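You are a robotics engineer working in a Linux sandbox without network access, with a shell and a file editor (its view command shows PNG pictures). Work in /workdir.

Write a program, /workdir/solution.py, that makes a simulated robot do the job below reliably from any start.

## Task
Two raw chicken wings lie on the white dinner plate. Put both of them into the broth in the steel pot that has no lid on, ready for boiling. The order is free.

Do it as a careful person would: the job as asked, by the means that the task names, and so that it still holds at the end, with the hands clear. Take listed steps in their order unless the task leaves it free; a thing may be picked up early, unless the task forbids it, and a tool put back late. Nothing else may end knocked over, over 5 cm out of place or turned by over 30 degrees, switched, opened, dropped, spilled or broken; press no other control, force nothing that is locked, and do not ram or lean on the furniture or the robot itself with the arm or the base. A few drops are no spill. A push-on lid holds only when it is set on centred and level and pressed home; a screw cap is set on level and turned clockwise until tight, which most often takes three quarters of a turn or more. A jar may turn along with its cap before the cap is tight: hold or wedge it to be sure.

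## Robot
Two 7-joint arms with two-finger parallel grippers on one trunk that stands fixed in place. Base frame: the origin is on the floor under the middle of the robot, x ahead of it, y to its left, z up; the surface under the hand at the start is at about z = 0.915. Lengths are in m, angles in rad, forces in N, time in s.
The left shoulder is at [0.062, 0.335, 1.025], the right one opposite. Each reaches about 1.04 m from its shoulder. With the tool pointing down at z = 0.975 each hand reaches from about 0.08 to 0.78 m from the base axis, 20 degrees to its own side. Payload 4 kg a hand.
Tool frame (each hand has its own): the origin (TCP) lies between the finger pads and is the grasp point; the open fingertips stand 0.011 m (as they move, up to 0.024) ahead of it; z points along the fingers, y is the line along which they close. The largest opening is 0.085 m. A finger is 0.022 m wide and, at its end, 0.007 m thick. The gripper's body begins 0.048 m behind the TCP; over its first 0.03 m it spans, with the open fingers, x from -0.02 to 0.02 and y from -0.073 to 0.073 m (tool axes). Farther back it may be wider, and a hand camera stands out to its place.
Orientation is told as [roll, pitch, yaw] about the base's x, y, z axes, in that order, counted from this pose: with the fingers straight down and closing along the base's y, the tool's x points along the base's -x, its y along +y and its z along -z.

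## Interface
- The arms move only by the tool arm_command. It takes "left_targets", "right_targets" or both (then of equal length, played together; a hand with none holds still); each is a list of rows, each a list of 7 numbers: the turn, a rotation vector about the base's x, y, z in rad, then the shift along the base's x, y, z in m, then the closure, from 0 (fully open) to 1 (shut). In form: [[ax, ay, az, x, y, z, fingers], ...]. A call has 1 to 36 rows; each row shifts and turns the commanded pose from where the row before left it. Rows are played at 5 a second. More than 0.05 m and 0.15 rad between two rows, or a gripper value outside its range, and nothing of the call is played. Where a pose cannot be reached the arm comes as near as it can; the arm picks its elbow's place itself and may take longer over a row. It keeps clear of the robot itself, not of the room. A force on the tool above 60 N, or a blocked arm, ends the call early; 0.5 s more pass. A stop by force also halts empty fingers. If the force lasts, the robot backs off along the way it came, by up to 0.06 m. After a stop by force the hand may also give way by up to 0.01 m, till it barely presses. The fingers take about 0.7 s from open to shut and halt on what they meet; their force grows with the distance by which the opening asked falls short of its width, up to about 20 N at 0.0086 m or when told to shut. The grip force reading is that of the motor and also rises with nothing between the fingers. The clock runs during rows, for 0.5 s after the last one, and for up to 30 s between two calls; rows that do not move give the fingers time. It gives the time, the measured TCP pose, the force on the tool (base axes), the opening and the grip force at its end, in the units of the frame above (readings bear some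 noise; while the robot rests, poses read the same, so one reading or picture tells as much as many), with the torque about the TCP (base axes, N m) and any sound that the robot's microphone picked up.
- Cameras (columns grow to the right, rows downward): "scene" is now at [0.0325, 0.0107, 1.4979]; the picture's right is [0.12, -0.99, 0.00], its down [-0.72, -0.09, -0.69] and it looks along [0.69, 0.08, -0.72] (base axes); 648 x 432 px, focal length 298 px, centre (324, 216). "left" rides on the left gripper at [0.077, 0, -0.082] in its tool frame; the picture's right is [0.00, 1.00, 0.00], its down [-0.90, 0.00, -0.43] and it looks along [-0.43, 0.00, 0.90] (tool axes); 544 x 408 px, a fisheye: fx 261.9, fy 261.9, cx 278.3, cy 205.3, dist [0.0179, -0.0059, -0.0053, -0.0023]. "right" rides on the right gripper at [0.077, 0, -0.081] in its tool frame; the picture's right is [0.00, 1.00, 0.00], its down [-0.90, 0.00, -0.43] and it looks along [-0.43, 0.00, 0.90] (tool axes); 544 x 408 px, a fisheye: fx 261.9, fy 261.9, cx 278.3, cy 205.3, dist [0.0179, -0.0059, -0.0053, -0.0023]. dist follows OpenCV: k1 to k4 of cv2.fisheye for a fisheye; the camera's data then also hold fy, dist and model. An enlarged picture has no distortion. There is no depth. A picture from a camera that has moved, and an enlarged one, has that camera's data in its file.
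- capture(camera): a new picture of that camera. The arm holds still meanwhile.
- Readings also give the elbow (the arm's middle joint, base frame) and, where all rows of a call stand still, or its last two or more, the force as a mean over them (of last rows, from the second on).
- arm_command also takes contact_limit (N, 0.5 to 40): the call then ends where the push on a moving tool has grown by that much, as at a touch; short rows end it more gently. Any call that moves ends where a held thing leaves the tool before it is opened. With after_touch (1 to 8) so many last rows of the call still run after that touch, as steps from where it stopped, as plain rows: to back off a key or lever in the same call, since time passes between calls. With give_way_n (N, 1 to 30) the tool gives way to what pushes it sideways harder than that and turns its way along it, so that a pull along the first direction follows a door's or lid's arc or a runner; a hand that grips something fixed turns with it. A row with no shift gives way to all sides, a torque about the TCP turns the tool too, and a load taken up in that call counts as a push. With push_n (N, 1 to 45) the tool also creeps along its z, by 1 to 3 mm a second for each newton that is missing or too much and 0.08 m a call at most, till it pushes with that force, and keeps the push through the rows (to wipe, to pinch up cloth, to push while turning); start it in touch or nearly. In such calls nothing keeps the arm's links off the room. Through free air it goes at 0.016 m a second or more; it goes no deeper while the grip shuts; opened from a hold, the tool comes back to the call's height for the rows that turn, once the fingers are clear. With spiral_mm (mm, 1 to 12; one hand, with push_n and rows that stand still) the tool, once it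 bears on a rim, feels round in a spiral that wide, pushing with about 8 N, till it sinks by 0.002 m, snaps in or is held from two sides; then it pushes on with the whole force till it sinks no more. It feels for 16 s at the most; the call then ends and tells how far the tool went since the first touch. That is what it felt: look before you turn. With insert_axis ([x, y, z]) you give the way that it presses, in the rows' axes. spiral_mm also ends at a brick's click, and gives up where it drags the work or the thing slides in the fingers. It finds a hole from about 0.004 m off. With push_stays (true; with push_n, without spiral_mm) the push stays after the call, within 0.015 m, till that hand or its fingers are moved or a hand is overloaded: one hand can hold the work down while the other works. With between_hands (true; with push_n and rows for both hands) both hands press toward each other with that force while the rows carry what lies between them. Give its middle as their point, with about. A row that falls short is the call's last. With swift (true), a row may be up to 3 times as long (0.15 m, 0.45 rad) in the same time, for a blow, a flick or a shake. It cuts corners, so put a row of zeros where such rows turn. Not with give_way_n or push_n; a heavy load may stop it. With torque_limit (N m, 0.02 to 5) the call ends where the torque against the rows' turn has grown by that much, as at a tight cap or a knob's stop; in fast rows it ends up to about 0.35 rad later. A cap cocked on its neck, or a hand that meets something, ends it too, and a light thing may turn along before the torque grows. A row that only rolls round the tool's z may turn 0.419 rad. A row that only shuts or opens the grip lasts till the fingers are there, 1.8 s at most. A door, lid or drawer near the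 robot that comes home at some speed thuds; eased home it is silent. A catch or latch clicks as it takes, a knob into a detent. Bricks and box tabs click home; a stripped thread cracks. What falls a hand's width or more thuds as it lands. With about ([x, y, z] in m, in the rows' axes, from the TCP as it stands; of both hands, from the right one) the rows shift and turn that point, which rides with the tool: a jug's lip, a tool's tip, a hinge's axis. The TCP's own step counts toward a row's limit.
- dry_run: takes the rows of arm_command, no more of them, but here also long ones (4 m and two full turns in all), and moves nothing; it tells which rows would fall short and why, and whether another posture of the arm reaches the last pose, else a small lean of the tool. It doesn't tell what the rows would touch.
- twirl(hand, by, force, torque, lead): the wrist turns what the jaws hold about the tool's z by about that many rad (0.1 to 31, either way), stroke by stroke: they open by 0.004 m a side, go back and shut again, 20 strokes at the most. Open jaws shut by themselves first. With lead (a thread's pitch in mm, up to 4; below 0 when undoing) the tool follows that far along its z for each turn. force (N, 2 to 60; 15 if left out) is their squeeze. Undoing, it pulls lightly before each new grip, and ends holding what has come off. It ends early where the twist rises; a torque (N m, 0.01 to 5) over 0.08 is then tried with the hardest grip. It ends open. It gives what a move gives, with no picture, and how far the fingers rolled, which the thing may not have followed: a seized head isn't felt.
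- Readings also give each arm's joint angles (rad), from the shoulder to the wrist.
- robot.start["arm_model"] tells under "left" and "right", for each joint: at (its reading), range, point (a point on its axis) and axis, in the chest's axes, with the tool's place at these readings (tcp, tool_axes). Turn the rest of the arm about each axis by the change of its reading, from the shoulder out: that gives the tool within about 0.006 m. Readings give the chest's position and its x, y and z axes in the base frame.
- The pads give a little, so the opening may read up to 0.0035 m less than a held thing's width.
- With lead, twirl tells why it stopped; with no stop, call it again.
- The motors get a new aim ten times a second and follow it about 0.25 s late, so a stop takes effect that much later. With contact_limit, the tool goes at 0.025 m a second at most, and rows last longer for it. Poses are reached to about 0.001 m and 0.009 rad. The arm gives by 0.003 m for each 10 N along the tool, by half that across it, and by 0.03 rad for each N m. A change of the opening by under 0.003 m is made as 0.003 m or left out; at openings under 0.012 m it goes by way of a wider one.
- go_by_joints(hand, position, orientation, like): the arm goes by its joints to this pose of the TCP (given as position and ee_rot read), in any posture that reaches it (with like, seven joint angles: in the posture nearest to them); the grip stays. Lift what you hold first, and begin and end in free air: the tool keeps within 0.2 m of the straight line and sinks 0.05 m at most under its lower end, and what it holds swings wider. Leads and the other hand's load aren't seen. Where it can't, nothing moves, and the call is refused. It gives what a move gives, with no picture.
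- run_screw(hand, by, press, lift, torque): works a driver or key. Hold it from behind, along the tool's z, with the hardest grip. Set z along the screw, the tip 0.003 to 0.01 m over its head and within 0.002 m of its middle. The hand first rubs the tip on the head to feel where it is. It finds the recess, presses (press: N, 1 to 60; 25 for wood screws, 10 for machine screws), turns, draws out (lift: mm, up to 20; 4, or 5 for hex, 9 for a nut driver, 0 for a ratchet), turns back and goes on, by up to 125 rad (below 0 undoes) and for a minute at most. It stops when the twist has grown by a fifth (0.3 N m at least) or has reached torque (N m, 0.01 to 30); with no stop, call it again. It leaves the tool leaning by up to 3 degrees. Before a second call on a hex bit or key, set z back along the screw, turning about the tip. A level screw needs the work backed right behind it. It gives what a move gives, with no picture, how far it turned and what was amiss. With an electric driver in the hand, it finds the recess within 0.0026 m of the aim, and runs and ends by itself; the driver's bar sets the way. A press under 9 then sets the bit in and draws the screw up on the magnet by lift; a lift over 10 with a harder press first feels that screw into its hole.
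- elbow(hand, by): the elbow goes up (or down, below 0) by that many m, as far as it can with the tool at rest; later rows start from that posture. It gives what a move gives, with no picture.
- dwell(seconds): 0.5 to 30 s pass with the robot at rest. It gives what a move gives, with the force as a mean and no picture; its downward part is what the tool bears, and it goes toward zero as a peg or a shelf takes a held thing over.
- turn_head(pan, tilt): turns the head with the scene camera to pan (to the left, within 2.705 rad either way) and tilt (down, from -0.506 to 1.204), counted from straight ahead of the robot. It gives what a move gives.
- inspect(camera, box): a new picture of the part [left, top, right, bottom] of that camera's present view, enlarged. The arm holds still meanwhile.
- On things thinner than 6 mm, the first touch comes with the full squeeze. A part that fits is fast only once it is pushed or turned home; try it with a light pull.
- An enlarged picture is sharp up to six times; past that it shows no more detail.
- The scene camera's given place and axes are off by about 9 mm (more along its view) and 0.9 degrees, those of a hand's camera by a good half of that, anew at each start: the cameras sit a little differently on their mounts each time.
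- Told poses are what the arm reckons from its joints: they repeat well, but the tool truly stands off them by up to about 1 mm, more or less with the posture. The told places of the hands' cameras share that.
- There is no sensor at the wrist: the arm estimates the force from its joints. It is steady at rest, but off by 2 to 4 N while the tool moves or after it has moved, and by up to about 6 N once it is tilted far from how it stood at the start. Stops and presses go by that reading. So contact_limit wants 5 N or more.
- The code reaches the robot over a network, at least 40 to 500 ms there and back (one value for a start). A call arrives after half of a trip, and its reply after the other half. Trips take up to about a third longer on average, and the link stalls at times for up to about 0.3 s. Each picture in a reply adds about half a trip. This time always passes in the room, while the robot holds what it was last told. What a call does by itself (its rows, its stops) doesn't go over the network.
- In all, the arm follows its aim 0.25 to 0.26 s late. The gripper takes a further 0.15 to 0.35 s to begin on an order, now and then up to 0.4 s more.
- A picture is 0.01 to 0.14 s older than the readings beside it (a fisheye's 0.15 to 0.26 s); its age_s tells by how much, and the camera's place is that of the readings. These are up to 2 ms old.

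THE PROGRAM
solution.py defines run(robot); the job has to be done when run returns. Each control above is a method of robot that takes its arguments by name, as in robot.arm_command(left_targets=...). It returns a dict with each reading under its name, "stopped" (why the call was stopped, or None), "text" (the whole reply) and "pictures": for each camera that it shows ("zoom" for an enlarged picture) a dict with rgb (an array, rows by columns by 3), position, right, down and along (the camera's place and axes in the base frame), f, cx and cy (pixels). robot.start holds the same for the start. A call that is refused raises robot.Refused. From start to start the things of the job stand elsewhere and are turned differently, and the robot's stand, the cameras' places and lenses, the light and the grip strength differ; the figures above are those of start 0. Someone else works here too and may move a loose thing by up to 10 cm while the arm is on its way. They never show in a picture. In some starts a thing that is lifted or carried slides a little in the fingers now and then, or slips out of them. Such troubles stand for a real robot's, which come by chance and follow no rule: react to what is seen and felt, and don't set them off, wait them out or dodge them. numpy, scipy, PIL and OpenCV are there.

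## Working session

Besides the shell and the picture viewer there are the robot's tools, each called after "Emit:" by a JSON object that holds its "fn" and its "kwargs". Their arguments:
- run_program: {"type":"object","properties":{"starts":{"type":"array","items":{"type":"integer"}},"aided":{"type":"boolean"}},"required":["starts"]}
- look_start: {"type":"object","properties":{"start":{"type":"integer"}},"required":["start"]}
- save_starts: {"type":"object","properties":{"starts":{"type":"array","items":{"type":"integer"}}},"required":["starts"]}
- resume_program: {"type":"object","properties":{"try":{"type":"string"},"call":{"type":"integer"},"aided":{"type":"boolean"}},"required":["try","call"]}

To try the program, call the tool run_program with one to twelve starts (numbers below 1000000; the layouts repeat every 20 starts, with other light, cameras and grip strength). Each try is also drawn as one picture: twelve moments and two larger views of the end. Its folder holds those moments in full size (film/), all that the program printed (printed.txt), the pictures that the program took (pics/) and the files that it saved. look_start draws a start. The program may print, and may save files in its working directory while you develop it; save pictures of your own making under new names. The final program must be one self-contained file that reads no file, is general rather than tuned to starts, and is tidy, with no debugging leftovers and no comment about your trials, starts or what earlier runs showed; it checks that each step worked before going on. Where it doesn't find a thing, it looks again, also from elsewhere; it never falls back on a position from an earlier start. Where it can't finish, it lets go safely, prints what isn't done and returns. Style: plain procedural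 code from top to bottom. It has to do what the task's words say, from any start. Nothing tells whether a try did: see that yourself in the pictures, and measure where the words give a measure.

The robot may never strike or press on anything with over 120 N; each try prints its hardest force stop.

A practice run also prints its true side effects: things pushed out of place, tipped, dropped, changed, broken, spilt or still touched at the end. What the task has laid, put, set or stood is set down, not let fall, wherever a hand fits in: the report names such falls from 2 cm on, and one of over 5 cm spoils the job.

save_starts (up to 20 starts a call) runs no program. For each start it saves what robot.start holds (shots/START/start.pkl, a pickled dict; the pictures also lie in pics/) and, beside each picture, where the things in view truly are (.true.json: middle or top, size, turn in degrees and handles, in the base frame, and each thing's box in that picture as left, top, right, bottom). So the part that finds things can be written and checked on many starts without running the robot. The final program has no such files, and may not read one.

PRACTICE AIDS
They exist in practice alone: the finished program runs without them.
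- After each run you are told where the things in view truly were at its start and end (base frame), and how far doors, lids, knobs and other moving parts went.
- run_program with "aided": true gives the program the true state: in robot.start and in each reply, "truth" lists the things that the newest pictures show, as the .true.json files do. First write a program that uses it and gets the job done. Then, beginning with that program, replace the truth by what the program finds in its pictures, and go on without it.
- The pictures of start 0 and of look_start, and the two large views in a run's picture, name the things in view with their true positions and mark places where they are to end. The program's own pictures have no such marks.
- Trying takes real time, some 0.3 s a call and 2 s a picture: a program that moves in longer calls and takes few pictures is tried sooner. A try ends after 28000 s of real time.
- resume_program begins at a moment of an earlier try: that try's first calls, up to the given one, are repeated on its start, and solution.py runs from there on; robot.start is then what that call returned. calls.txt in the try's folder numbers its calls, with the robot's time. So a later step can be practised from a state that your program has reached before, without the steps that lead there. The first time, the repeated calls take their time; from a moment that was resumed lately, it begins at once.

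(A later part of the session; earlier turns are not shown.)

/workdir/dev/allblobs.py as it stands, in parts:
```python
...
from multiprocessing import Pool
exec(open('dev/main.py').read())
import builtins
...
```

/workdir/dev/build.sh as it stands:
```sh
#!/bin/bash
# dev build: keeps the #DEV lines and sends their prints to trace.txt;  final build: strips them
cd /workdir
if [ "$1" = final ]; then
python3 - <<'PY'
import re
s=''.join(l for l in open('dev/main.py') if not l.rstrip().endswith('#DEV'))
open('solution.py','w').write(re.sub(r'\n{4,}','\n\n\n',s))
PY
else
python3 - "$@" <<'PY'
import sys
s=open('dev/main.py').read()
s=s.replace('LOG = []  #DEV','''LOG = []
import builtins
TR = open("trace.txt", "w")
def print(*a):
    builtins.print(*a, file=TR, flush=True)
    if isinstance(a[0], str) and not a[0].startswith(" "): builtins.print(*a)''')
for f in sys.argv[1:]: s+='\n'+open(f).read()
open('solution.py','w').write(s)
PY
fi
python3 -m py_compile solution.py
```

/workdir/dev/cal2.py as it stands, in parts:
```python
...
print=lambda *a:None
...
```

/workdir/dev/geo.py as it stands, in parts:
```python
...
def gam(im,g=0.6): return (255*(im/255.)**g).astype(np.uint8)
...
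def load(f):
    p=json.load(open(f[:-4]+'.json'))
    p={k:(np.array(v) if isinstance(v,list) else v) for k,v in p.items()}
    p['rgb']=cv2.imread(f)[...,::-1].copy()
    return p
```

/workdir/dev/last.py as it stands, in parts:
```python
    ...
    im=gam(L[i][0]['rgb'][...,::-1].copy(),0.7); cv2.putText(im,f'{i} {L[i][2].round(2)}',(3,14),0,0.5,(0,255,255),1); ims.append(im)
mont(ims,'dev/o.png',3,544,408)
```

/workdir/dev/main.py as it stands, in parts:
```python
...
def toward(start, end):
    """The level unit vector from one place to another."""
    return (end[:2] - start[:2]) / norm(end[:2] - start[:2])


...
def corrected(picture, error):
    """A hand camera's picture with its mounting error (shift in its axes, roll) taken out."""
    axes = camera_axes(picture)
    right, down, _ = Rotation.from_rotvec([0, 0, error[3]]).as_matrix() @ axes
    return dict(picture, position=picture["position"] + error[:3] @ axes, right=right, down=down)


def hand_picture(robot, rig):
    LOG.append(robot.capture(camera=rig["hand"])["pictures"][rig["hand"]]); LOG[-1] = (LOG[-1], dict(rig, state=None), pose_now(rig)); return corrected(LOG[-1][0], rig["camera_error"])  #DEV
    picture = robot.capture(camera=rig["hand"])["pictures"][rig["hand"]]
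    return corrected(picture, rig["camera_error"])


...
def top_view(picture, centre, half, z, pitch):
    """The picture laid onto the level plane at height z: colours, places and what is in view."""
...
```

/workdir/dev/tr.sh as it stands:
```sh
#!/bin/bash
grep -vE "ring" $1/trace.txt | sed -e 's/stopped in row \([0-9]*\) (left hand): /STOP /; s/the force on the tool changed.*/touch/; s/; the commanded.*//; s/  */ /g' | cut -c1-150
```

```bash
cd /workdir && python3 dev/summ.py 013; dev/tr.sh runs/013_start29 | grep -vE "blob" | sed -n '22,112p'
```

```text
013_start27 303.4 pot[] g(0.327,-0.103)>(0.325,-0.101) TEST drop at 0.41 [ 0.459 -0.04 1.2 ] heard', 'thud')] pot[] g(0.415,-0.119)>(0.413,-0.118) touch0.948 pot[43]  slide [ 0.54 -0.041] [-0.057 0.057] g(0.52,-0.058) SLIP t132.4 [0.511, -0.063, 0.966] g(0.522,-0.067) TEST drop at 0.39 [ 0.554 -0.036 1.2 ] heard', 'thud')] pot[48]  slide [ 0.516 -0.103] [-0.021 0.077] touch0.977 slide t194.4 z1.15 (0.0, 22.5)->(0.0848, 0.1)  slide [ 0.518 -0.098] [-0.021 0.077] touch0.955 slide t212.2 z1.15 (0.0, 24.9)->(0.0853, 0.0)  slide [ 0.49 -0.042] [-0.021 0.077] touch0.963 slide t230.2 z1.151 (0.0, 22.5)->(0.0853, 0.0)  slide [0.464 0.036] [-0.04 0.069] touch0.964 slide t246.7 z1.15 (0.0, 24.9)->(0.0853, 0.1) g(0.411,0.13) touch0.948 pot[82] Both win
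013_start28 363.9 pot[] g(0.327,-0.054)>(0.326,-0.056) TEST drop at 0.49 [0.485 0.018 1.2 ] heard', 'thud')] pot[] g(0.417,-0.067)>(0.414,-0.069) touch0.95 pot[40]  slide [0.483 0.013] [-0.021 0.077] touch0.974 slide t138.2 z1.15 (0.0, 34.6)->(0.0847, 0.0)  slide [0.485 0.022] [-0.021 0.077] touch0.972 slide t155.2 z1.15 (0.0, 35.4)->(0.0851, 0.0)  slide [0.485 0.022] [-0.021 0.077] touch0.973 slide t172.5 z1.149 (0.0, 31.5)->(0.0847, 0.0)  slide [0.485 0.02 ] [-0.021 0.077] touch0.969 slide t189.9 z1.149 (0.0, 35.5)->(0.0851, 0.0)  slide [0.486 0.022] [-0.021 0.077] touch0.971 slide t206.9 z1.15 (0.0, 26.7)->(0.0851, 0.0)  slide [0.486 0.02 ] [-0.021 0.077] touch0.972 slide t224.0 z1.15 (0.0, 25.4)->(0.0851, 0.0)  slide [0.487 0.02 ] [-0.021 0.077] touch0.971 slide t241.5 z1.15 (0.0, 35.7)->(0.0851, 0.1)  slide [0.486 0.02 ] [-0.021 0.077] touch0.976 slide t258.4 z1.15 (0.0, 35.8)->(0.0851, 0.1)  slide [0.486 0.02 ] [-0.021 0.077] touch0.972 slide t275.2 z1.15 (0.0, 35.5)->(0.0851, 0.0)  slide [0.485 0.019] [-0.021 0.077] touch0.973 slide t292.6 z1.15 (0.0, 34.7)->(0.0847, 0.0)  slide [0.484 0.02 ] [-0.021 0.077] touch0.973 slide t310.0 z1.151 (0.0, 35.4)->(0.0851, 0.1)  slide [0.485 0.019] [-0.021 0.077] touch0.972 slide t327.2 z1.15 (0.0, 35.3)->(0.0851, 0.1)  slide [0.484 0.021] [-0.021 0.077] touch0.972 slide t344.4 z1.15 (0.0, 35.2)->(0.0847, 0.1)  slide [0.484 0.021] [-0.021 0.077] touch0.969 Not done
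013_start29 252.0 pot[] g(0.327,-0.002)>(0.328,-0.004) TEST drop at 0.39 [0.456 0.054 1.2 ] heard', 'thud')] pot[] g(0.413,-0.011)>(0.41,-0.018) touch0.949 pot[45] g(0.463,0.061) touch0.969 g(0.358,-0.023)>(0.358,-0.022)>(0.265,-0.092)>(0.266,-0.093) TEST drop at 0.36 [ 0.404 -0.007 1.201] heard', 'thud')] pot[45] g(0.432,-0.053)>(0.449,-0.057) slide t216.2 z1.036 (0.0432, 12.1)->(0.0447, 10.6) slide t227.5 z1.14 (0.04, 12.5)->(0.0389, 13.0) touch0.949 pot[43, 49] Both win
013_start30 322.9 pot[] g(0.325,-0.098)>(0.324,-0.101) TEST drop at 0.37 [ 0.446 -0.047 1.2 ] heard', 'thud')] pot[] g(0.343,-0.008)>(0.345,-0.013)>(0.364,-0.121)>(0.359,-0.121) touch0.95 pot[34] g(0.422,-0.115)>(0.42,-0.11) TEST drop at 0.44 [ 0.505 -0.045 1.199] heard', 'thud')] pot[36]  slide [ 0.508 -0.041] [-0.04 0.069] touch0.968 slide t162.6 z1.15 (0.0, 18.0)->(0.0852, 0.0)  slide [ 0.514 -0.038] [-0.04 0.069] touch0.965 slide t176.4 z1.151 (0.0, 16.8)->(0.0852, 0.1)  slide [ 0.519 -0.041] [-0.04 0.069] touch0.966 slide t191.4 z1.151 (0.0, 19.0)->(0.0852, 0.1)  slide [ 0.519 -0.04 ] [-0.04 0.069] slide t199.4 z0.964 (0.0, 18.6)->(0.0, 13.4) touch0.964 slide t207.9 z1.15 (0.0, 18.7)->(0.0852, 0.1)  slide [ 0.505 -0.013] [-0.04 0.069] touch0.97 slide t222.8 z1.15 (0.0, 18.7)->(0.0852, 0.0)  slide [ 0.503 -0.013] [-0.04 0.069] slide t229.3 z0.966 (0.0, 18.6)->(0.0, 12.8) touch0.966 slide t236.6 z1.15 (0.0, 18.9)->(0.0852, 0.1)  slide [ 0.505 -0.014] [-0.04 0.069] touch0.97 slide t251.4 z1.15 (0.0, 18.5)->(0.0847, 0.1)  slide [ 0.505 -0.015] [-0.04 0.069] touch0.967 slide t265.7 z1.151 (0.0, 18.7)->(0.0847, 0.1)  slide [ 0.503 -0.014] [-0.04 0.069] touch0.967 slide t279.3 z1.15 (0.0, 18.3)->(0.0852, 0.1)  slide [ 0.505 -0.016] [-0.04 0.069] touch0.967 slide t293.2 z1.15 (0.0, 18.6)->(0.0852, 0.0)  slide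 [ 0.508 -0.016] [-0.057 0.057] touch0.971 slide t307.4 z1.15 (0.0, 18.7)->(0.0852, 0.1)  slide [ 0.505 -0.014] [-0.04 0.069] touch0.967 Not done
013_start31 252.0 pot[] g(0.325,-0.05)>(0.325,-0.055) TEST drop at 0.54 [0.499 0.026 1.199] heard', 'thud')] pot[] g(0.414,-0.068)>(0.413,-0.071) touch0.949 pot[43]  slide [0.507 0.026] [-0.04 0.069] slide t107.7 z0.953 (0.0, 17.6)->(0.0, 12.5) touch0.953 slide t115.5 z1.15 (0.0, 17.5)->(0.0853, 0.1) g(0.456,0.072) TEST drop at 0.55 [0.552 0.084 1.199] heard', 'thud')] pot[43]  slide [0.415 0.071] [0. 0.08] slide t171.3 z0.965 (0.0, 17.9)->(0.0, 12.5) touch0.965 slide t178.9 z1.15 (0.0, 17.9)->(0.0848, 0.0)  slide [0.416 0.09 ] [0. 0.08] slide t186.9 z0.965 (0.0, 17.3)->(0.0, 12.2) touch0.965 slide t194.5 z1.149 (0.0, 18.3)->(0.0853, 0.1) g(0.418,0.165)>(0.434,0.142) touch0.948 pot[57, 44] Both win
013_start32 265.7 pot[] g(0.326,-0.003)>(0.325,-0.005) TEST drop at 0.4 [0.456 0.054 1.199] heard', 'thud')] pot[] g(0.41,0.001)>(0.404,0.009) touch0.95 pot[38] g(0.39,0.081)>(0.384,0.083) touch0.95 g(0.37,-0.023)>(0.373,-0.028) TEST drop at 0.46 [0.498 0.049 1.2 ] heard', 'thud')] pot[39]  slide [0.519 0.055] [-0.04 0.069]  slide [0.518 0.054] [-0.04 0.069]  slide [0.518 0.054] [-0.04 0.069]  slide [0.52 0.054] [-0.04 0.069]  slide [0.519 0.054] [-0.04 0.069]  slide [0.517 0.053] [-0.04 0.069] touch0.967 slide t202.1 z1.15 (0.0, 23.5)->(0.0852, 0.1)  slide [0.473 0.125] [-0.04 0.069] touch0.967 slide t220.6 z1.15 (0.0, 20.6)->(0.0852, 0.0) g(0.414,0.211) touch0.95 pot[38, 37] Both win
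 in pot []
56.0 move [0.334 0.009 1.15 2.274 0.009 0.001] [-1.0, -1.0, -1.7] 0.085 0.0853 0.1 
 grasp 8.8 [ 0.413 -0.011 0.953 4.712 0. 0. ] 0.056 0.072
61.7 move [ 0.433 -0.022 1.07 4.715 0.007 0.005] [-1.1, 0.4, -0.3] 0.085 0.0853 0.1 
 grasp 8.52 [ 0.41 -0.018 0.953 4.8 0. 0. ] 0.056 0.072
63.6 move [ 0.411 -0.018 1.054 4.801 0. -0.004] [-2.0, 0.3, -1.5] 0.072 0.0725 0.1 
64.9 move [ 0.41 -0.018 1.018 4.801 -0.002 -0.002] [-2.6, -0.7, -1.2] 0.072 0.0725 0.1 
68.6 move [ 0.41 -0.018 0.953 4.801 -0.002 -0.004] [0.8, -0.3, -1.9] 0.072 0.0725 0.0 
70.3 fingers [ 0.41 -0.018 0.953 4.796 0.002 0. ] [0.6, 0.6, -1.0] 0.0476 0.0467 3.8 
71.8 move [ 0.395 -0.018 0.954 4.796 0.002 0.002] [-0.1, 0.9, -0.9] 0.0476 0.0467 3.7 
73.2 fingers [ 0.395 -0.019 0.952 4.805 -0. 0.002] [-0.3, 0.8, -1.8] 0.062 0.0623 0.1 
74.3 move [ 0.395 -0.017 0.946 4.796 -0.008 -0.008] [0.4, -0.1, -2.4] 0.062 0.0623 0.0 
75.6 fingers [ 0.395 -0.017 0.946 4.796 -0.008 -0.008] [0.4, -0.1, -2.1] 0.0448 0.0455 4.8 
77.4 fingers [ 0.395 -0.017 0.946 4.796 -0.006 -0.01 ] [-0.1, 0.0, -2.3] 0.0374 0.0389 12.1 
79.1 move [ 0.395 -0.017 0.971 4.796 -0.006 -0.01 ] [-1.9, -0.4, -3.0] 0.0374 0.0391 10.8 
80.7 move [ 0.394 -0.017 1.046 4.796 -0.006 -0.01 ] [-1.9, -0.6, -0.2] 0.0374 0.0391 11.0 
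86.0 move [ 0.651 0.144 1.2 2.841 0.333 -0.105] [-0.2, -1.1, -3.8] 0.0374 0.0391 10.5 
 set down [-0.016 -0.028] 0.0 -0.28 gap 0.006 hand 0.016 wall 0.013
89.5 move [ 0.663 0.105 1.139 2.832 0.188 -0.356] [0.1, -2.2, -1.6] 0.0374 0.0391 11.5 
97.0 move [ 0.664 0.106 1.001 2.832 0.065 -0.309] [0.1, -0.2, -2.6] 0.0374 0.0391 10.9 
100.3 move [ 0.662 0.105 0.949 2.835 0.058 -0.313] [1.2, -2.7, 0.3] 0.0374 0.0391 10.6 STOP touch
101.6 fingers [ 0.663 0.105 0.95 2.835 0.058 -0.313] [1.4, -2.5, -0.5] 0.064 0.0641 0.0 
105.9 move [ 0.663 0.105 1.179 2.837 0.225 -0.371] [0.0, -0.9, -2.7] 0.064 0.0641 0.1 
108.0 move [ 0.646 0.144 1.198 2.828 0.335 -0.106] [0.3, -1.4, -1.4] 0.085 0.0853 0.1 
 in pot [(array([0.668, 0.1 ]), 45)]
111.1 move [0.332 0.012 1.151 2.283 0.008 0.004] [-1.3, -0.8, -1.8] 0.085 0.0853 0.0 
113.6 move [0.343 0.007 1.101 2.296 0.319 0.117] [-1.3, -0.1, -0.7] 0.085 0.0853 0.1 
 grasp 8.92 [0.463 0.061 0.966 1.309 0.19 0.063] 0.057 0.071
116.7 move [0.445 0.054 1.065 1.303 0.188 0.061] [-1.1, 1.7, -0.9] 0.071 0.0713 0.0 
117.8 move [0.451 0.056 1.029 1.307 0.19 0.061] [-0.7, 0.5, -0.8] 0.071 0.0713 0.0 
121.5 move [0.463 0.059 0.966 1.313 0.197 0.07 ] [1.9, 0.1, -1.2] 0.071 0.0713 0.0 
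122.9 fingers [0.463 0.06 0.967 1.311 0.197 0.069] [1.5, -0.2, -1.2] 0.0456 0.0461 0.2 
124.2 fingers [0.463 0.06 0.967 1.311 0.197 0.069] [1.6, -0.1, 0.2] 0.0341 0.0351 4.8 
125.5 fingers [0.463 0.06 0.968 1.311 0.197 0.069] [1.1, 0.0, 1.2] 0.0267 0.0284 14.0 
127.2 move [0.458 0.059 0.992 1.313 0.197 0.07 ] [0.0, -0.7, -4.9] 0.0267 0.0281 12.2 
128.7 move [0.445 0.053 1.065 1.311 0.197 0.069] [-1.5, -1.8, -5.4] 0.0267 0.0281 11.7 
131.2 move [ 0.361 -0.019 1.041 2.286 0.001 -0.002] [-0.7, -1.3, -1.6] 0.0267 0.0281 12.6 
135.4 move [ 0.361 -0.02 0.969 2.283 0.006 -0.004] [-1.0, -1.7, -0.5] 0.0267 0.0284 13.1 STOP touch
136.8 fingers [ 0.361 -0.019 0.968 2.283 -0.004 -0.003] [-0.9, -1.9, -1.9] 0.0534 0.0531 0.1 
138.3 move [ 0.36 -0.021 1.04 2.276 0.006 -0.001] [-1.1, -2.5, -1.4] 0.0534 0.0531 0.0 
140.0 move [ 0.335 0.011 1.15 2.278 -0.001 0.002] [-1.8, -1.1, -2.1] 0.085 0.0853 0.2 
 grasp 9.16 [ 0.358 -0.023 0.964 2.531 0. 0. ] 0.044 0.056
141.8 move [ 0.332 -0.026 1.069 2.538 -0.004 0.003] [-1.2, 0.2, -2.4] 0.085 0.0853 0.1 
 grasp 9.44 [ 0.358 -0.022 0.964 2.443 0. 0. ] 0.045 0.0575
143.8 move [ 0.358 -0.021 1.064 2.44 0.001 -0.007] [-0.8, -1.4, 0.9] 0.0575 0.0571 0.1 
144.9 move [ 0.359 -0.022 1.029 2.44 -0. 0.003] [0.1, 0.1, 0.6] 0.0575 0.0571 0.0 
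148.6 move [ 0.358 -0.022 0.964 2.448 0.001 0.002] [-0.3, -0.3, -1.5] 0.0575 0.0571 0.0 
150.1 fingers [ 0.358 -0.022 0.965 2.448 0.003 0. ] [-0.5, -0.3, -0.5] 0.036 0.0348 4.4 
152.0 fingers [ 0.358 -0.022 0.965 2.449 0.002 -0.002] [-1.0, -0.7, 0.3] 0.0283 0.0296 11.2 
153.7 move [ 0.359 -0.022 0.99 2.449 0.004 -0. ] [0.4, -1.9, -2.8] 0.0283 0.0293 9.4 
155.0 fingers [ 0.359 -0.022 0.989 2.449 0.003 0. ] [0.5, -1.9, -2.9] 0.025 0.0267 16.5 
156.8 move [ 0.359 -0.022 1.065 2.449 0.003 0. ] [-2.0, -1.9, -4.1] 0.025 0.0267 14.4 
158.5 move [ 0.258 -0.09 1.04 2.014 -0.004 0.001] [0.5, -0.8, -2.1] 0.025 0.0267 15.3 
163.0 move [ 0.261 -0.091 0.948 2.016 0.004 -0.001] [-0.8, -0.2, 2.3] 0.025 0.0267 16.4 
164.3 fingers [ 0.261 -0.09 0.946 2.016 0.004 -0.001] [0.2, -1.5, -1.1] 0.0517 0.0519 0.1 
166.2 move [ 0.259 -0.089 1.041 2.009 -0.004 -0.002] [-0.9, -2.7, -0.8] 0.0517 0.0519 0.1 
167.7 move [ 0.242 -0.054 1.15 2.016 -0.001 0.003] [-1.2, -0.7, -2.1] 0.085 0.0847 0.0 
 grasp 9.03 [ 0.265 -0.092 0.947 2.007 0. 0. ] 0.041 0.053
169.6 move [ 0.239 -0.082 1.07 2.005 0.004 0.002] [-2.2, -0.7, -1.7] 0.085 0.0847 0.0 
 grasp 9.29 [ 0.266 -0.093 0.947 1.92 0. 0. ] 0.04 0.053
171.2 move [ 0.266 -0.092 1.047 1.92 -0.004 0.001] [0.7, -0.4, 0.5] 0.053 0.0528 0.0 
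172.3 move [ 0.266 -0.093 1.012 1.92 -0.002 -0.001] [1.5, -1.9, -2.2] 0.053 0.0528 0.0 
176.3 move [ 0.266 -0.093 0.946 1.92 0.007 0.001] [-1.3, -1.3, -1.4] 0.053 0.0528 0.1 
177.6 fingers [ 0.266 -0.092 0.946 1.92 0.007 0.001] [-1.7, -0.4, -0.1] 0.032 0.0331 5.8 
179.4 fingers [ 0.266 -0.093 0.947 1.92 0.008 -0.001] [-1.9, -0.1, 0.4] 0.0255 0.0281 14.9 
181.1 move [ 0.266 -0.093 0.971 1.92 0.008 -0.001] [0.3, 0.3, -1.3] 0.0255 0.0275 13.4 
182.6 move [ 0.267 -0.093 1.046 1.92 0.007 0.001] [-1.2, -2.1, -3.4] 0.0255 0.0275 13.7 
185.3 move [ 0.404 -0.007 1.201 2.252 0.124 -0.05 ] [0.0, -1.9, -2.4] 0.0255 0.0275 13.9 
TEST drop at 0.36 [ 0.404 -0.007 1.201]
186.8 fingers [ 0.404 -0.008 1.2 2.25 0.127 -0.05 ] [-0.2, -0.9, -1.5] 0.08 0.08 0.1 [('heard', 'thud')]
188.6 fingers [ 0.404 -0.008 1.2 2.25 0.127 -0.05 ] [-0.3, -0.8, -1.5] 0.0255 0.0252 0.1 
191.1 move [ 0.648 0.144 1.2 2.837 0.331 -0.111] [0.2, -0.3, -1.6] 0.085 0.0853 0.0 
 in pot [(array([0.669, 0.1 ]), 45)]
195.0 move [ 0.242 -0.058 1.15 2.011 0.005 0.001] [-1.3, -0.8, -2.0] 0.085 0.0853 0.1 
 grasp 10.45 [ 0.432 -0.053 0.956 1.484 0. 0. ] 0.057 0.073
197.7 move [ 0.436 -0.017 1.07 1.478 -0.007 0.002] [-0.7, -0.2, -2.1] 0.085 0.0853 0.1 
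 grasp 9.45 [ 0.449 -0.057 0.936 0.96 0. 0. ] 0.074 0.084
200.0 move [ 0.449 -0.057 1.036 0.962 0. -0.003] [1.7, 1.1, -2.4] 0.084 0.0853 0.0 
201.1 move [ 0.45 -0.057 1.001 0.965 0.002 -0.001] [-1.1, 0.8, -2.6] 0.084 0.0853 0.1 
204.9 move [ 0.449 -0.057 0.936 0.956 0.002 -0.001] [0.3, 0.5, -2.6] 0.084 0.0853 0.1 
206.9 fingers [ 0.449 -0.058 0.937 0.956 0.002 -0.001] [-0.4, 0.5, -0.9] 0.0592 0.0609 8.9 
208.9 fingers [ 0.45 -0.057 0.936 0.958 0.001 0.004] [0.5, 0.0, -3.4] 0.0555 0.0568 6.2 
210.0 fingers [ 0.449 -0.057 0.936 0.958 -0.002 -0.003] [-1.0, 0.1, -3.1] 0.0494 0.0508 10.8 
211.7 move [ 0.449 -0.057 0.961 0.958 -0.001 -0.004] [0.2, 0.3, -3.1] 0.0494 0.0505 9.9 
213.5 fingers [ 0.45 -0.057 0.961 0.958 -0.001 0.006] [-0.6, 0.4, -2.9] 0.0464 0.0487 9.5 
214.4 fingers [ 0.45 -0.057 0.961 0.958 -0.002 0.004] [-0.5, 0.3, -2.9] 0.0432 0.0432 12.1 
216.2 move [ 0.45 -0.058 1.036 0.958 0.006 0.002] [0.6, 0.4, -3.8] 0.0432 0.0447 10.6 
221.3 move [ 0.649 0.144 1.2 2.831 0.339 -0.109] [0.2, -0.4, -3.5] 0.0432 0.0447 10.2 
223.5 fingers [ 0.649 0.144 1.2 2.829 0.331 -0.109] [0.2, -0.3, -4.3] 0.0402 0.0429 10.2 
225.2 fingers [ 0.65 0.144 1.201 2.829 0.333 -0.11 ] [-0.7, 0.0, -3.1] 0.0372 0.04 12.5 
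 set down [-0.004 0.04 ] -0.35 0.28 gap 0.01 hand 0.014 wall 0.027
```

View /workdir/runs/013_start29/film.png

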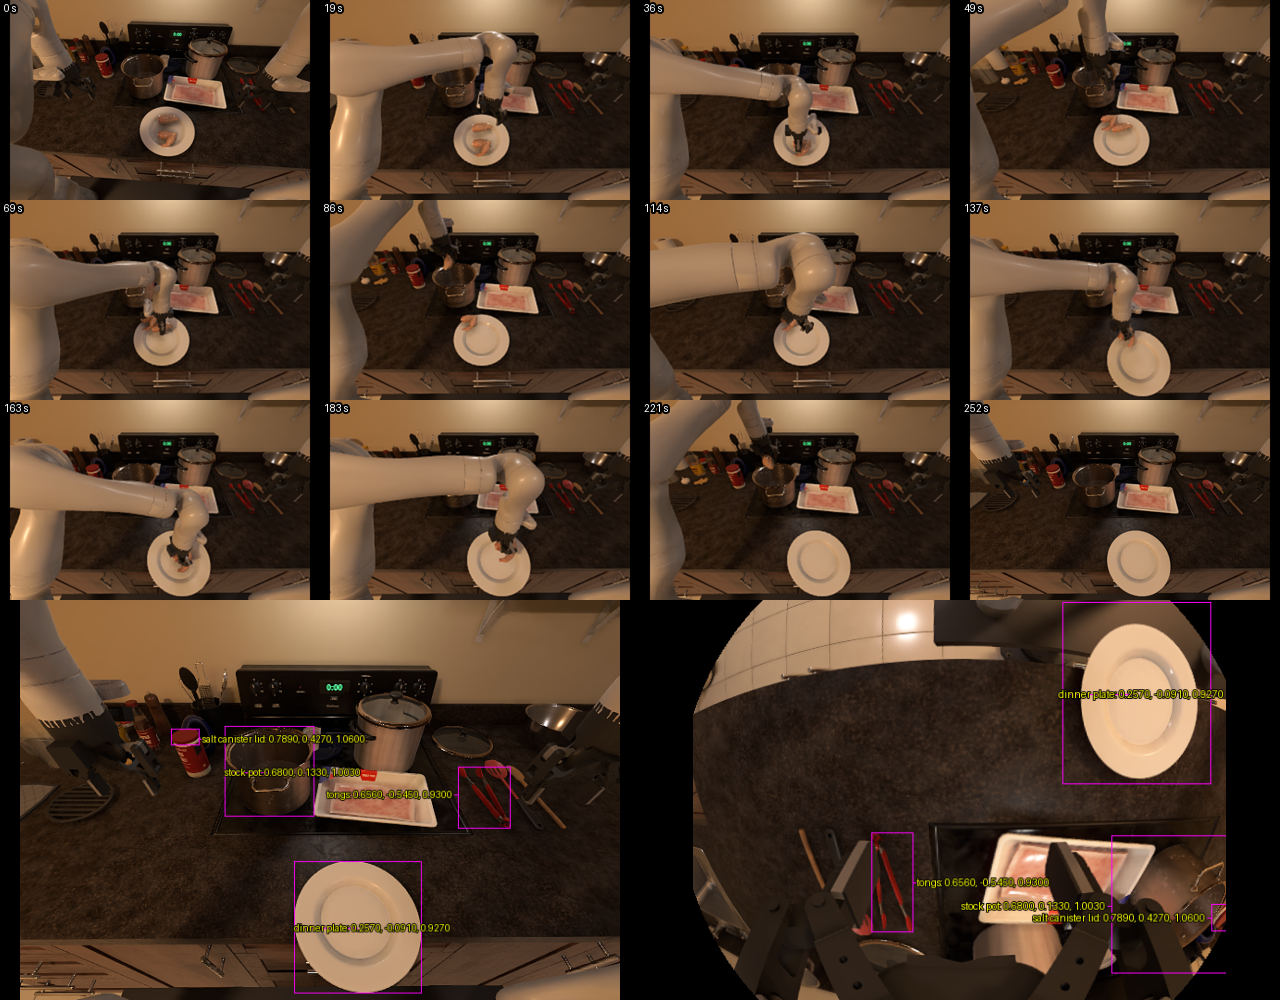

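```bash
cd /workdir && python3 - <<'PY'
import pickle,sys,numpy as np,cv2
sys.path.insert(0,'dev'); 
import importlib.util
spec=importlib.util.spec_from_file_location('m','dev/main.py'); m=importlib.util.module_from_spec(spec); spec.loader.exec_module(m)
from geo import gam
ims=[]
for s,idx in ((29,(12,13,14,15,16,17)),(28,(14,16,30)),(30,(17,19,33))):
    L=pickle.load(open(f'runs/013_start{s}/log.pkl','rb'))
    for i in idx:
        p,rig,pose=L[i]
        c=rig['plate']+0.12*m.toward(rig['plate'],rig['pot']) if not (s==29 and i>14) else np.array([0.35,-0.03])
        rgb,xy,seen=m.top_view(m.corrected(p,rig['camera_error']),c,0.12,0.938,0.0006)
        im=gam(np.clip(rgb,0,255).astype(np.uint8)[::-1,::-1,::-1].copy(),0.7)
        cv2.putText(im,f'{s} {i} {pose[:3].round(2)}',(3,14),0,0.5,(0,255,255),1)
        ims.append(im)
while len(ims)%4: ims.append(ims[0]*0)
cv2.imwrite('dev/o.png',np.vstack([np.hstack(ims[k:k+4]) for k in range(0,len(ims),4)]))
PY
ls runs/013_start29/film; dev/tr.sh runs/013_start28 | grep -v blob | sed -n '52,72p'; dev/tr.sh runs/013_start32 | grep -v blob | grep -A7 "slide \[0.519 0.055"
```

```text
00_0s.png
01_19s.png
02_36s.png
03_49s.png
04_69s.png
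05_86s.png
06_114s.png
07_137s.png
08_163s.png
09_183s.png
10_221s.png
11_252s.png
128.2 move [0.478 0.001 0.988 2.497 0.462 0.189] [1.2, -0.5, 0.1] 0.0 0.0 34.5 
130.2 move [0.479 0.001 0.974 2.489 0.466 0.181] [1.3, -0.4, 1.4] 0.0 0.0 34.1 STOP touch
134.4 move [0.458 0.078 0.973 2.49 0.465 0.181] [2.9, -2.2, -1.8] 0.0 0.0 33.9 
136.3 move [0.412 0.061 1.061 2.489 0.466 0.181] [-0.7, 0.9, -0.7] 0.0 0.0 34.6 
138.2 move [ 0.338 -0.038 1.15 2.215 0.004 0.006] [1.9, 1.5, -0.5] 0.085 0.0847 0.0 
140.7 move [ 0.38 -0.013 1.1 2.318 0.326 0.097] [1.5, 0.3, -0.3] 0.085 0.0847 0.0 
 slide [0.485 0.022] [-0.021 0.077]
143.5 move [0.454 0.003 1.032 2.507 0.477 0.168] [1.2, 0.3, 0.1] 0.0 0.0 35.0 
145.0 move [0.477 0.011 0.988 2.512 0.474 0.163] [-0.3, 0.1, 0.8] 0.0 0.0 35.0 
147.2 move [0.478 0.01 0.972 2.511 0.476 0.162] [1.5, -0.8, 3.4] 0.0 0.0 35.1 STOP touch
151.3 move [0.456 0.088 0.971 2.51 0.475 0.163] [0.4, -1.7, -0.9] 0.0 0.0 35.4 
153.3 move [0.41 0.072 1.059 2.506 0.471 0.163] [1.6, -0.9, -0.8] 0.0 0.0 35.4 
155.2 move [ 0.336 -0.037 1.15 2.215 0.002 -0.002] [1.4, 2.1, 0.7] 0.085 0.0851 0.0 
157.7 move [ 0.381 -0.012 1.1 2.33 0.33 0.106] [1.0, -0.7, 0.1] 0.085 0.0851 0.1 
 slide [0.485 0.022] [-0.021 0.077]
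160.6 move [0.456 0.001 1.031 2.503 0.472 0.173] [-1.0, 1.0, -1.0] 0.0 0.0 31.3 
162.2 move [0.478 0.009 0.987 2.504 0.473 0.164] [0.0, 0.1, 1.0] 0.0 0.0 31.3 
164.3 move [0.479 0.01 0.973 2.504 0.477 0.163] [1.2, 1.4, 2.7] 0.0 0.0 32.0 STOP touch
168.4 move [0.457 0.086 0.971 2.504 0.474 0.162] [-0.1, -1.7, 0.7] 0.0 0.0 32.2 
170.6 move [0.412 0.07 1.06 2.504 0.474 0.162] [2.1, -1.1, -1.7] 0.0 0.0 31.5 
172.5 move [ 0.337 -0.037 1.149 2.213 0.003 0.005] [1.6, 0.4, -0.4] 0.085 0.0847 0.0 
 slide [0.519 0.055] [-0.04 0.069]
168.5 move [ 0.337 0.008 1.152 2.285 0.008 -0.005] [1.6, 0.5, 0.7] 0.085 0.0852 0.1 
170.3 move [0.415 0.008 1.099 2.398 0.312 0.15 ] [-0.5, 0.0, -0.5] 0.085 0.0852 0.1 
172.3 move [ 0.335 0.009 1.15 2.287 -0. -0.003] [0.2, 1.2, 1.8] 0.085 0.0852 0.0 
174.3 move [0.416 0.008 1.099 2.405 0.317 0.15 ] [-0.1, -0.7, -0.3] 0.085 0.0852 0.0 
 slide [0.518 0.054] [-0.04 0.069]
176.3 move [ 0.335 0.008 1.151 2.272 0.007 -0.003] [0.8, 2.2, 0.2] 0.085 0.0852 0.0 
178.1 move [0.414 0.009 1.1 2.414 0.312 0.15 ] [-0.5, -0.2, 0.3] 0.085 0.0852 0.1 
```

View /workdir/dev/o.png

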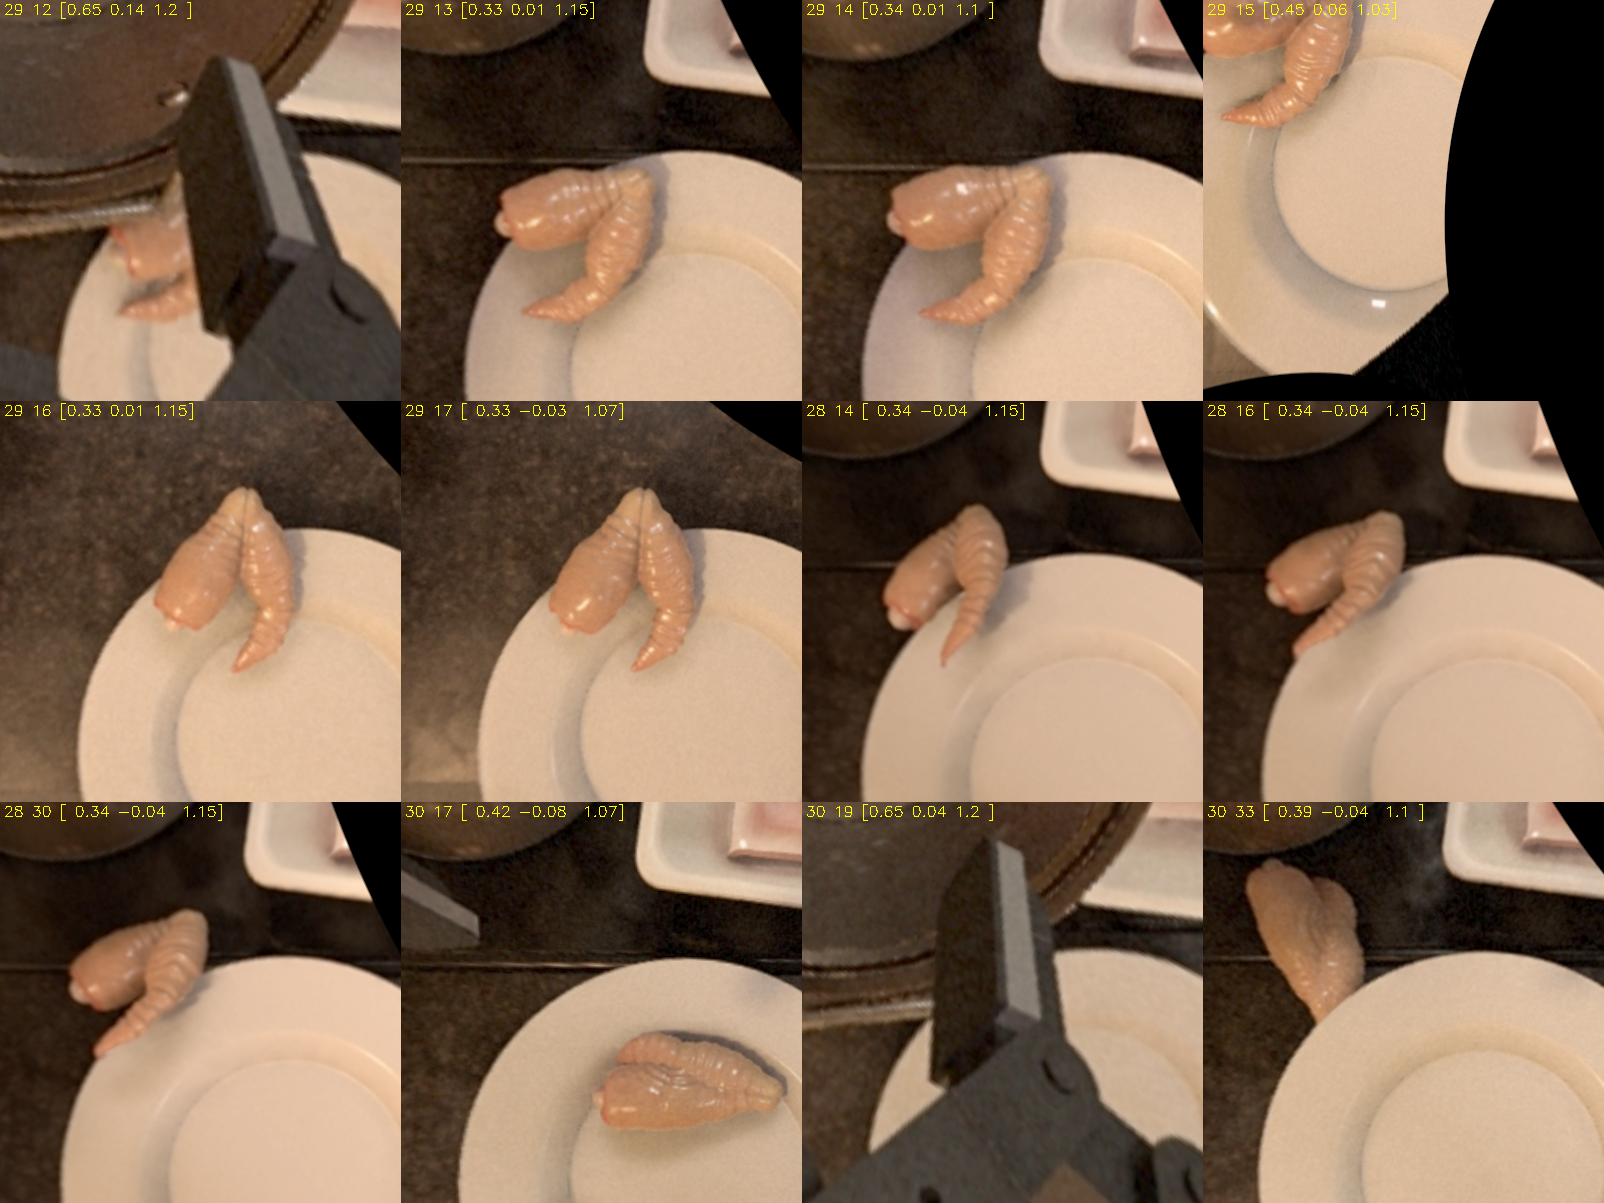

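```bash
cd /workdir && awk '$2>119 && $2<132' runs/013_start29/calls.txt; cat > dev/t_see.py <<'EOF'
def run(robot):
    def shot(n):
        a = robot.inspect(camera="scene", box=[230, 170, 410, 290])["pictures"]["zoom"]["rgb"]
        b = robot.capture(camera="left")["pictures"]["left"]["rgb"]
        cv2.imwrite(f"s{n}.png", np.hstack([cv2.resize(a, (612, 408)), b])[..., ::-1])
    shot(0)
    for n in (1, 2):
        s = robot.arm_command(left_targets=[[0, 0, 0, -0.0012, -0.0004, 0.006, 1 - 0.0267 / 0.085]] * 4 * n)
        print(s["left_position"], s["left_force"], robot.dwell(seconds=0.5)["left_force"])
        shot(n)
EOF
dev/build.sh dev/t_see.py
```

```text
62 121.5 s arm_command
63 122.9 s arm_command
64 124.2 s arm_command
65 125.5 s arm_command
66 127.2 s arm_command
67 128.7 s arm_command
68 131.2 s arm_command
```

Emit:
{"fn": "resume_program", "kwargs": {"try": "013_start29", "call": 65}}

```text
start 29: the program ran to its end; ended at 134 s after 10 calls; force stops 0; side effects: serving plate was pushed out of place; wing is still touched; wing was dropped, not set down; chicken wing was let fall 23 cm into its place; picture: runs/014_start29/film.png
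truly, at the start (base frame, m): chicken wing middle [0.414, -0.02, 0.938]; stock pot middle [0.68, 0.133, 1.003], turned -90.0 degrees; chicken wing middle [0.317, -0.022, 0.936]; foam meat tray middle [0.623, -0.181, 0.938], turned -97.0 degrees; soaked meat pad middle [0.622, -0.183, 0.922], its own corners [[0.566, -0.041, 0.921], [0.529, -0.297, 0.921], [0.669, -0.32, 0.928], [0.708, -0.068, 0.925]], 100% lying open; dinner plate middle [0.36, -0.02, 0.927], turned -90.0 degrees; tongs middle [0.656, -0.545, 0.93], turned 0.0 degrees; salt canister lid middle [0.789, 0.427, 1.06], turned -28.0 degrees; top pantry drawers pan drawer middle [0.447, -0.08, 0.782], slid to 0.0 (shut 0.0, open 0.475)
truly, at the end (base frame, m): stock pot middle [0.68, 0.133, 1.003], turned -90.0 degrees; chicken wing middle [0.441, 0.032, 1.02]; dinner plate middle [0.355, -0.022, 0.95], turned -87.0 degrees; top pantry drawers pan drawer middle [0.447, -0.08, 0.782], slid to 0.0 (shut 0.0, open 0.475); foam meat tray middle [0.623, -0.181, 0.938], turned -97.0 degrees; soaked meat pad middle [0.622, -0.183, 0.922], its own corners [[0.566, -0.041, 0.921], [0.529, -0.297, 0.921], [0.669, -0.32, 0.928], [0.708, -0.068, 0.925]], 100% lying open; tongs middle [0.656, -0.545, 0.93], turned 0.0 degrees
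truly, parts that move: top pantry drawers pan drawer slides from 0 (shut) to 475 (open) mm: 0 at the start, 0 to 0 on the way, 0 at the end; left rear knob turns from 180 (shut) to 0 (open) degrees: 180 at the start, 180 to 180 on the way, 180 at the end; left front knob turns from 180 (shut) to 0 (open) degrees: 180 at the start, 180 to 180 on the way, 180 at the end; middle pantry drawers pan drawer slides from 0 (shut) to 475 (open) mm: 0 at the start, 0 to 0 on the way, 0 at the end; timer start button slides from 0 (shut) to 4 (open) mm: -0 at the start, -0 to -0 on the way, -0 at the end
```

```bash
cd /workdir && cat runs/014_start29/trace.txt; python3 -c "
import cv2,numpy as np,sys
sys.path.insert(0,'dev')
from geo import gam
cv2.imwrite('dev/o.png',gam(np.vstack([cv2.imread(f'runs/014_start29/s{n}.png') for n in range(3)]),0.7))"
```

```text
[0.4578, 0.0584, 0.9908] [0.0, -1.4, -4.1] [-0.1, -1.4, -4.1]
[0.448, 0.0556, 1.0392] [0.7, -1.7, -6.8] [0.7, -1.6, -6.7]
```

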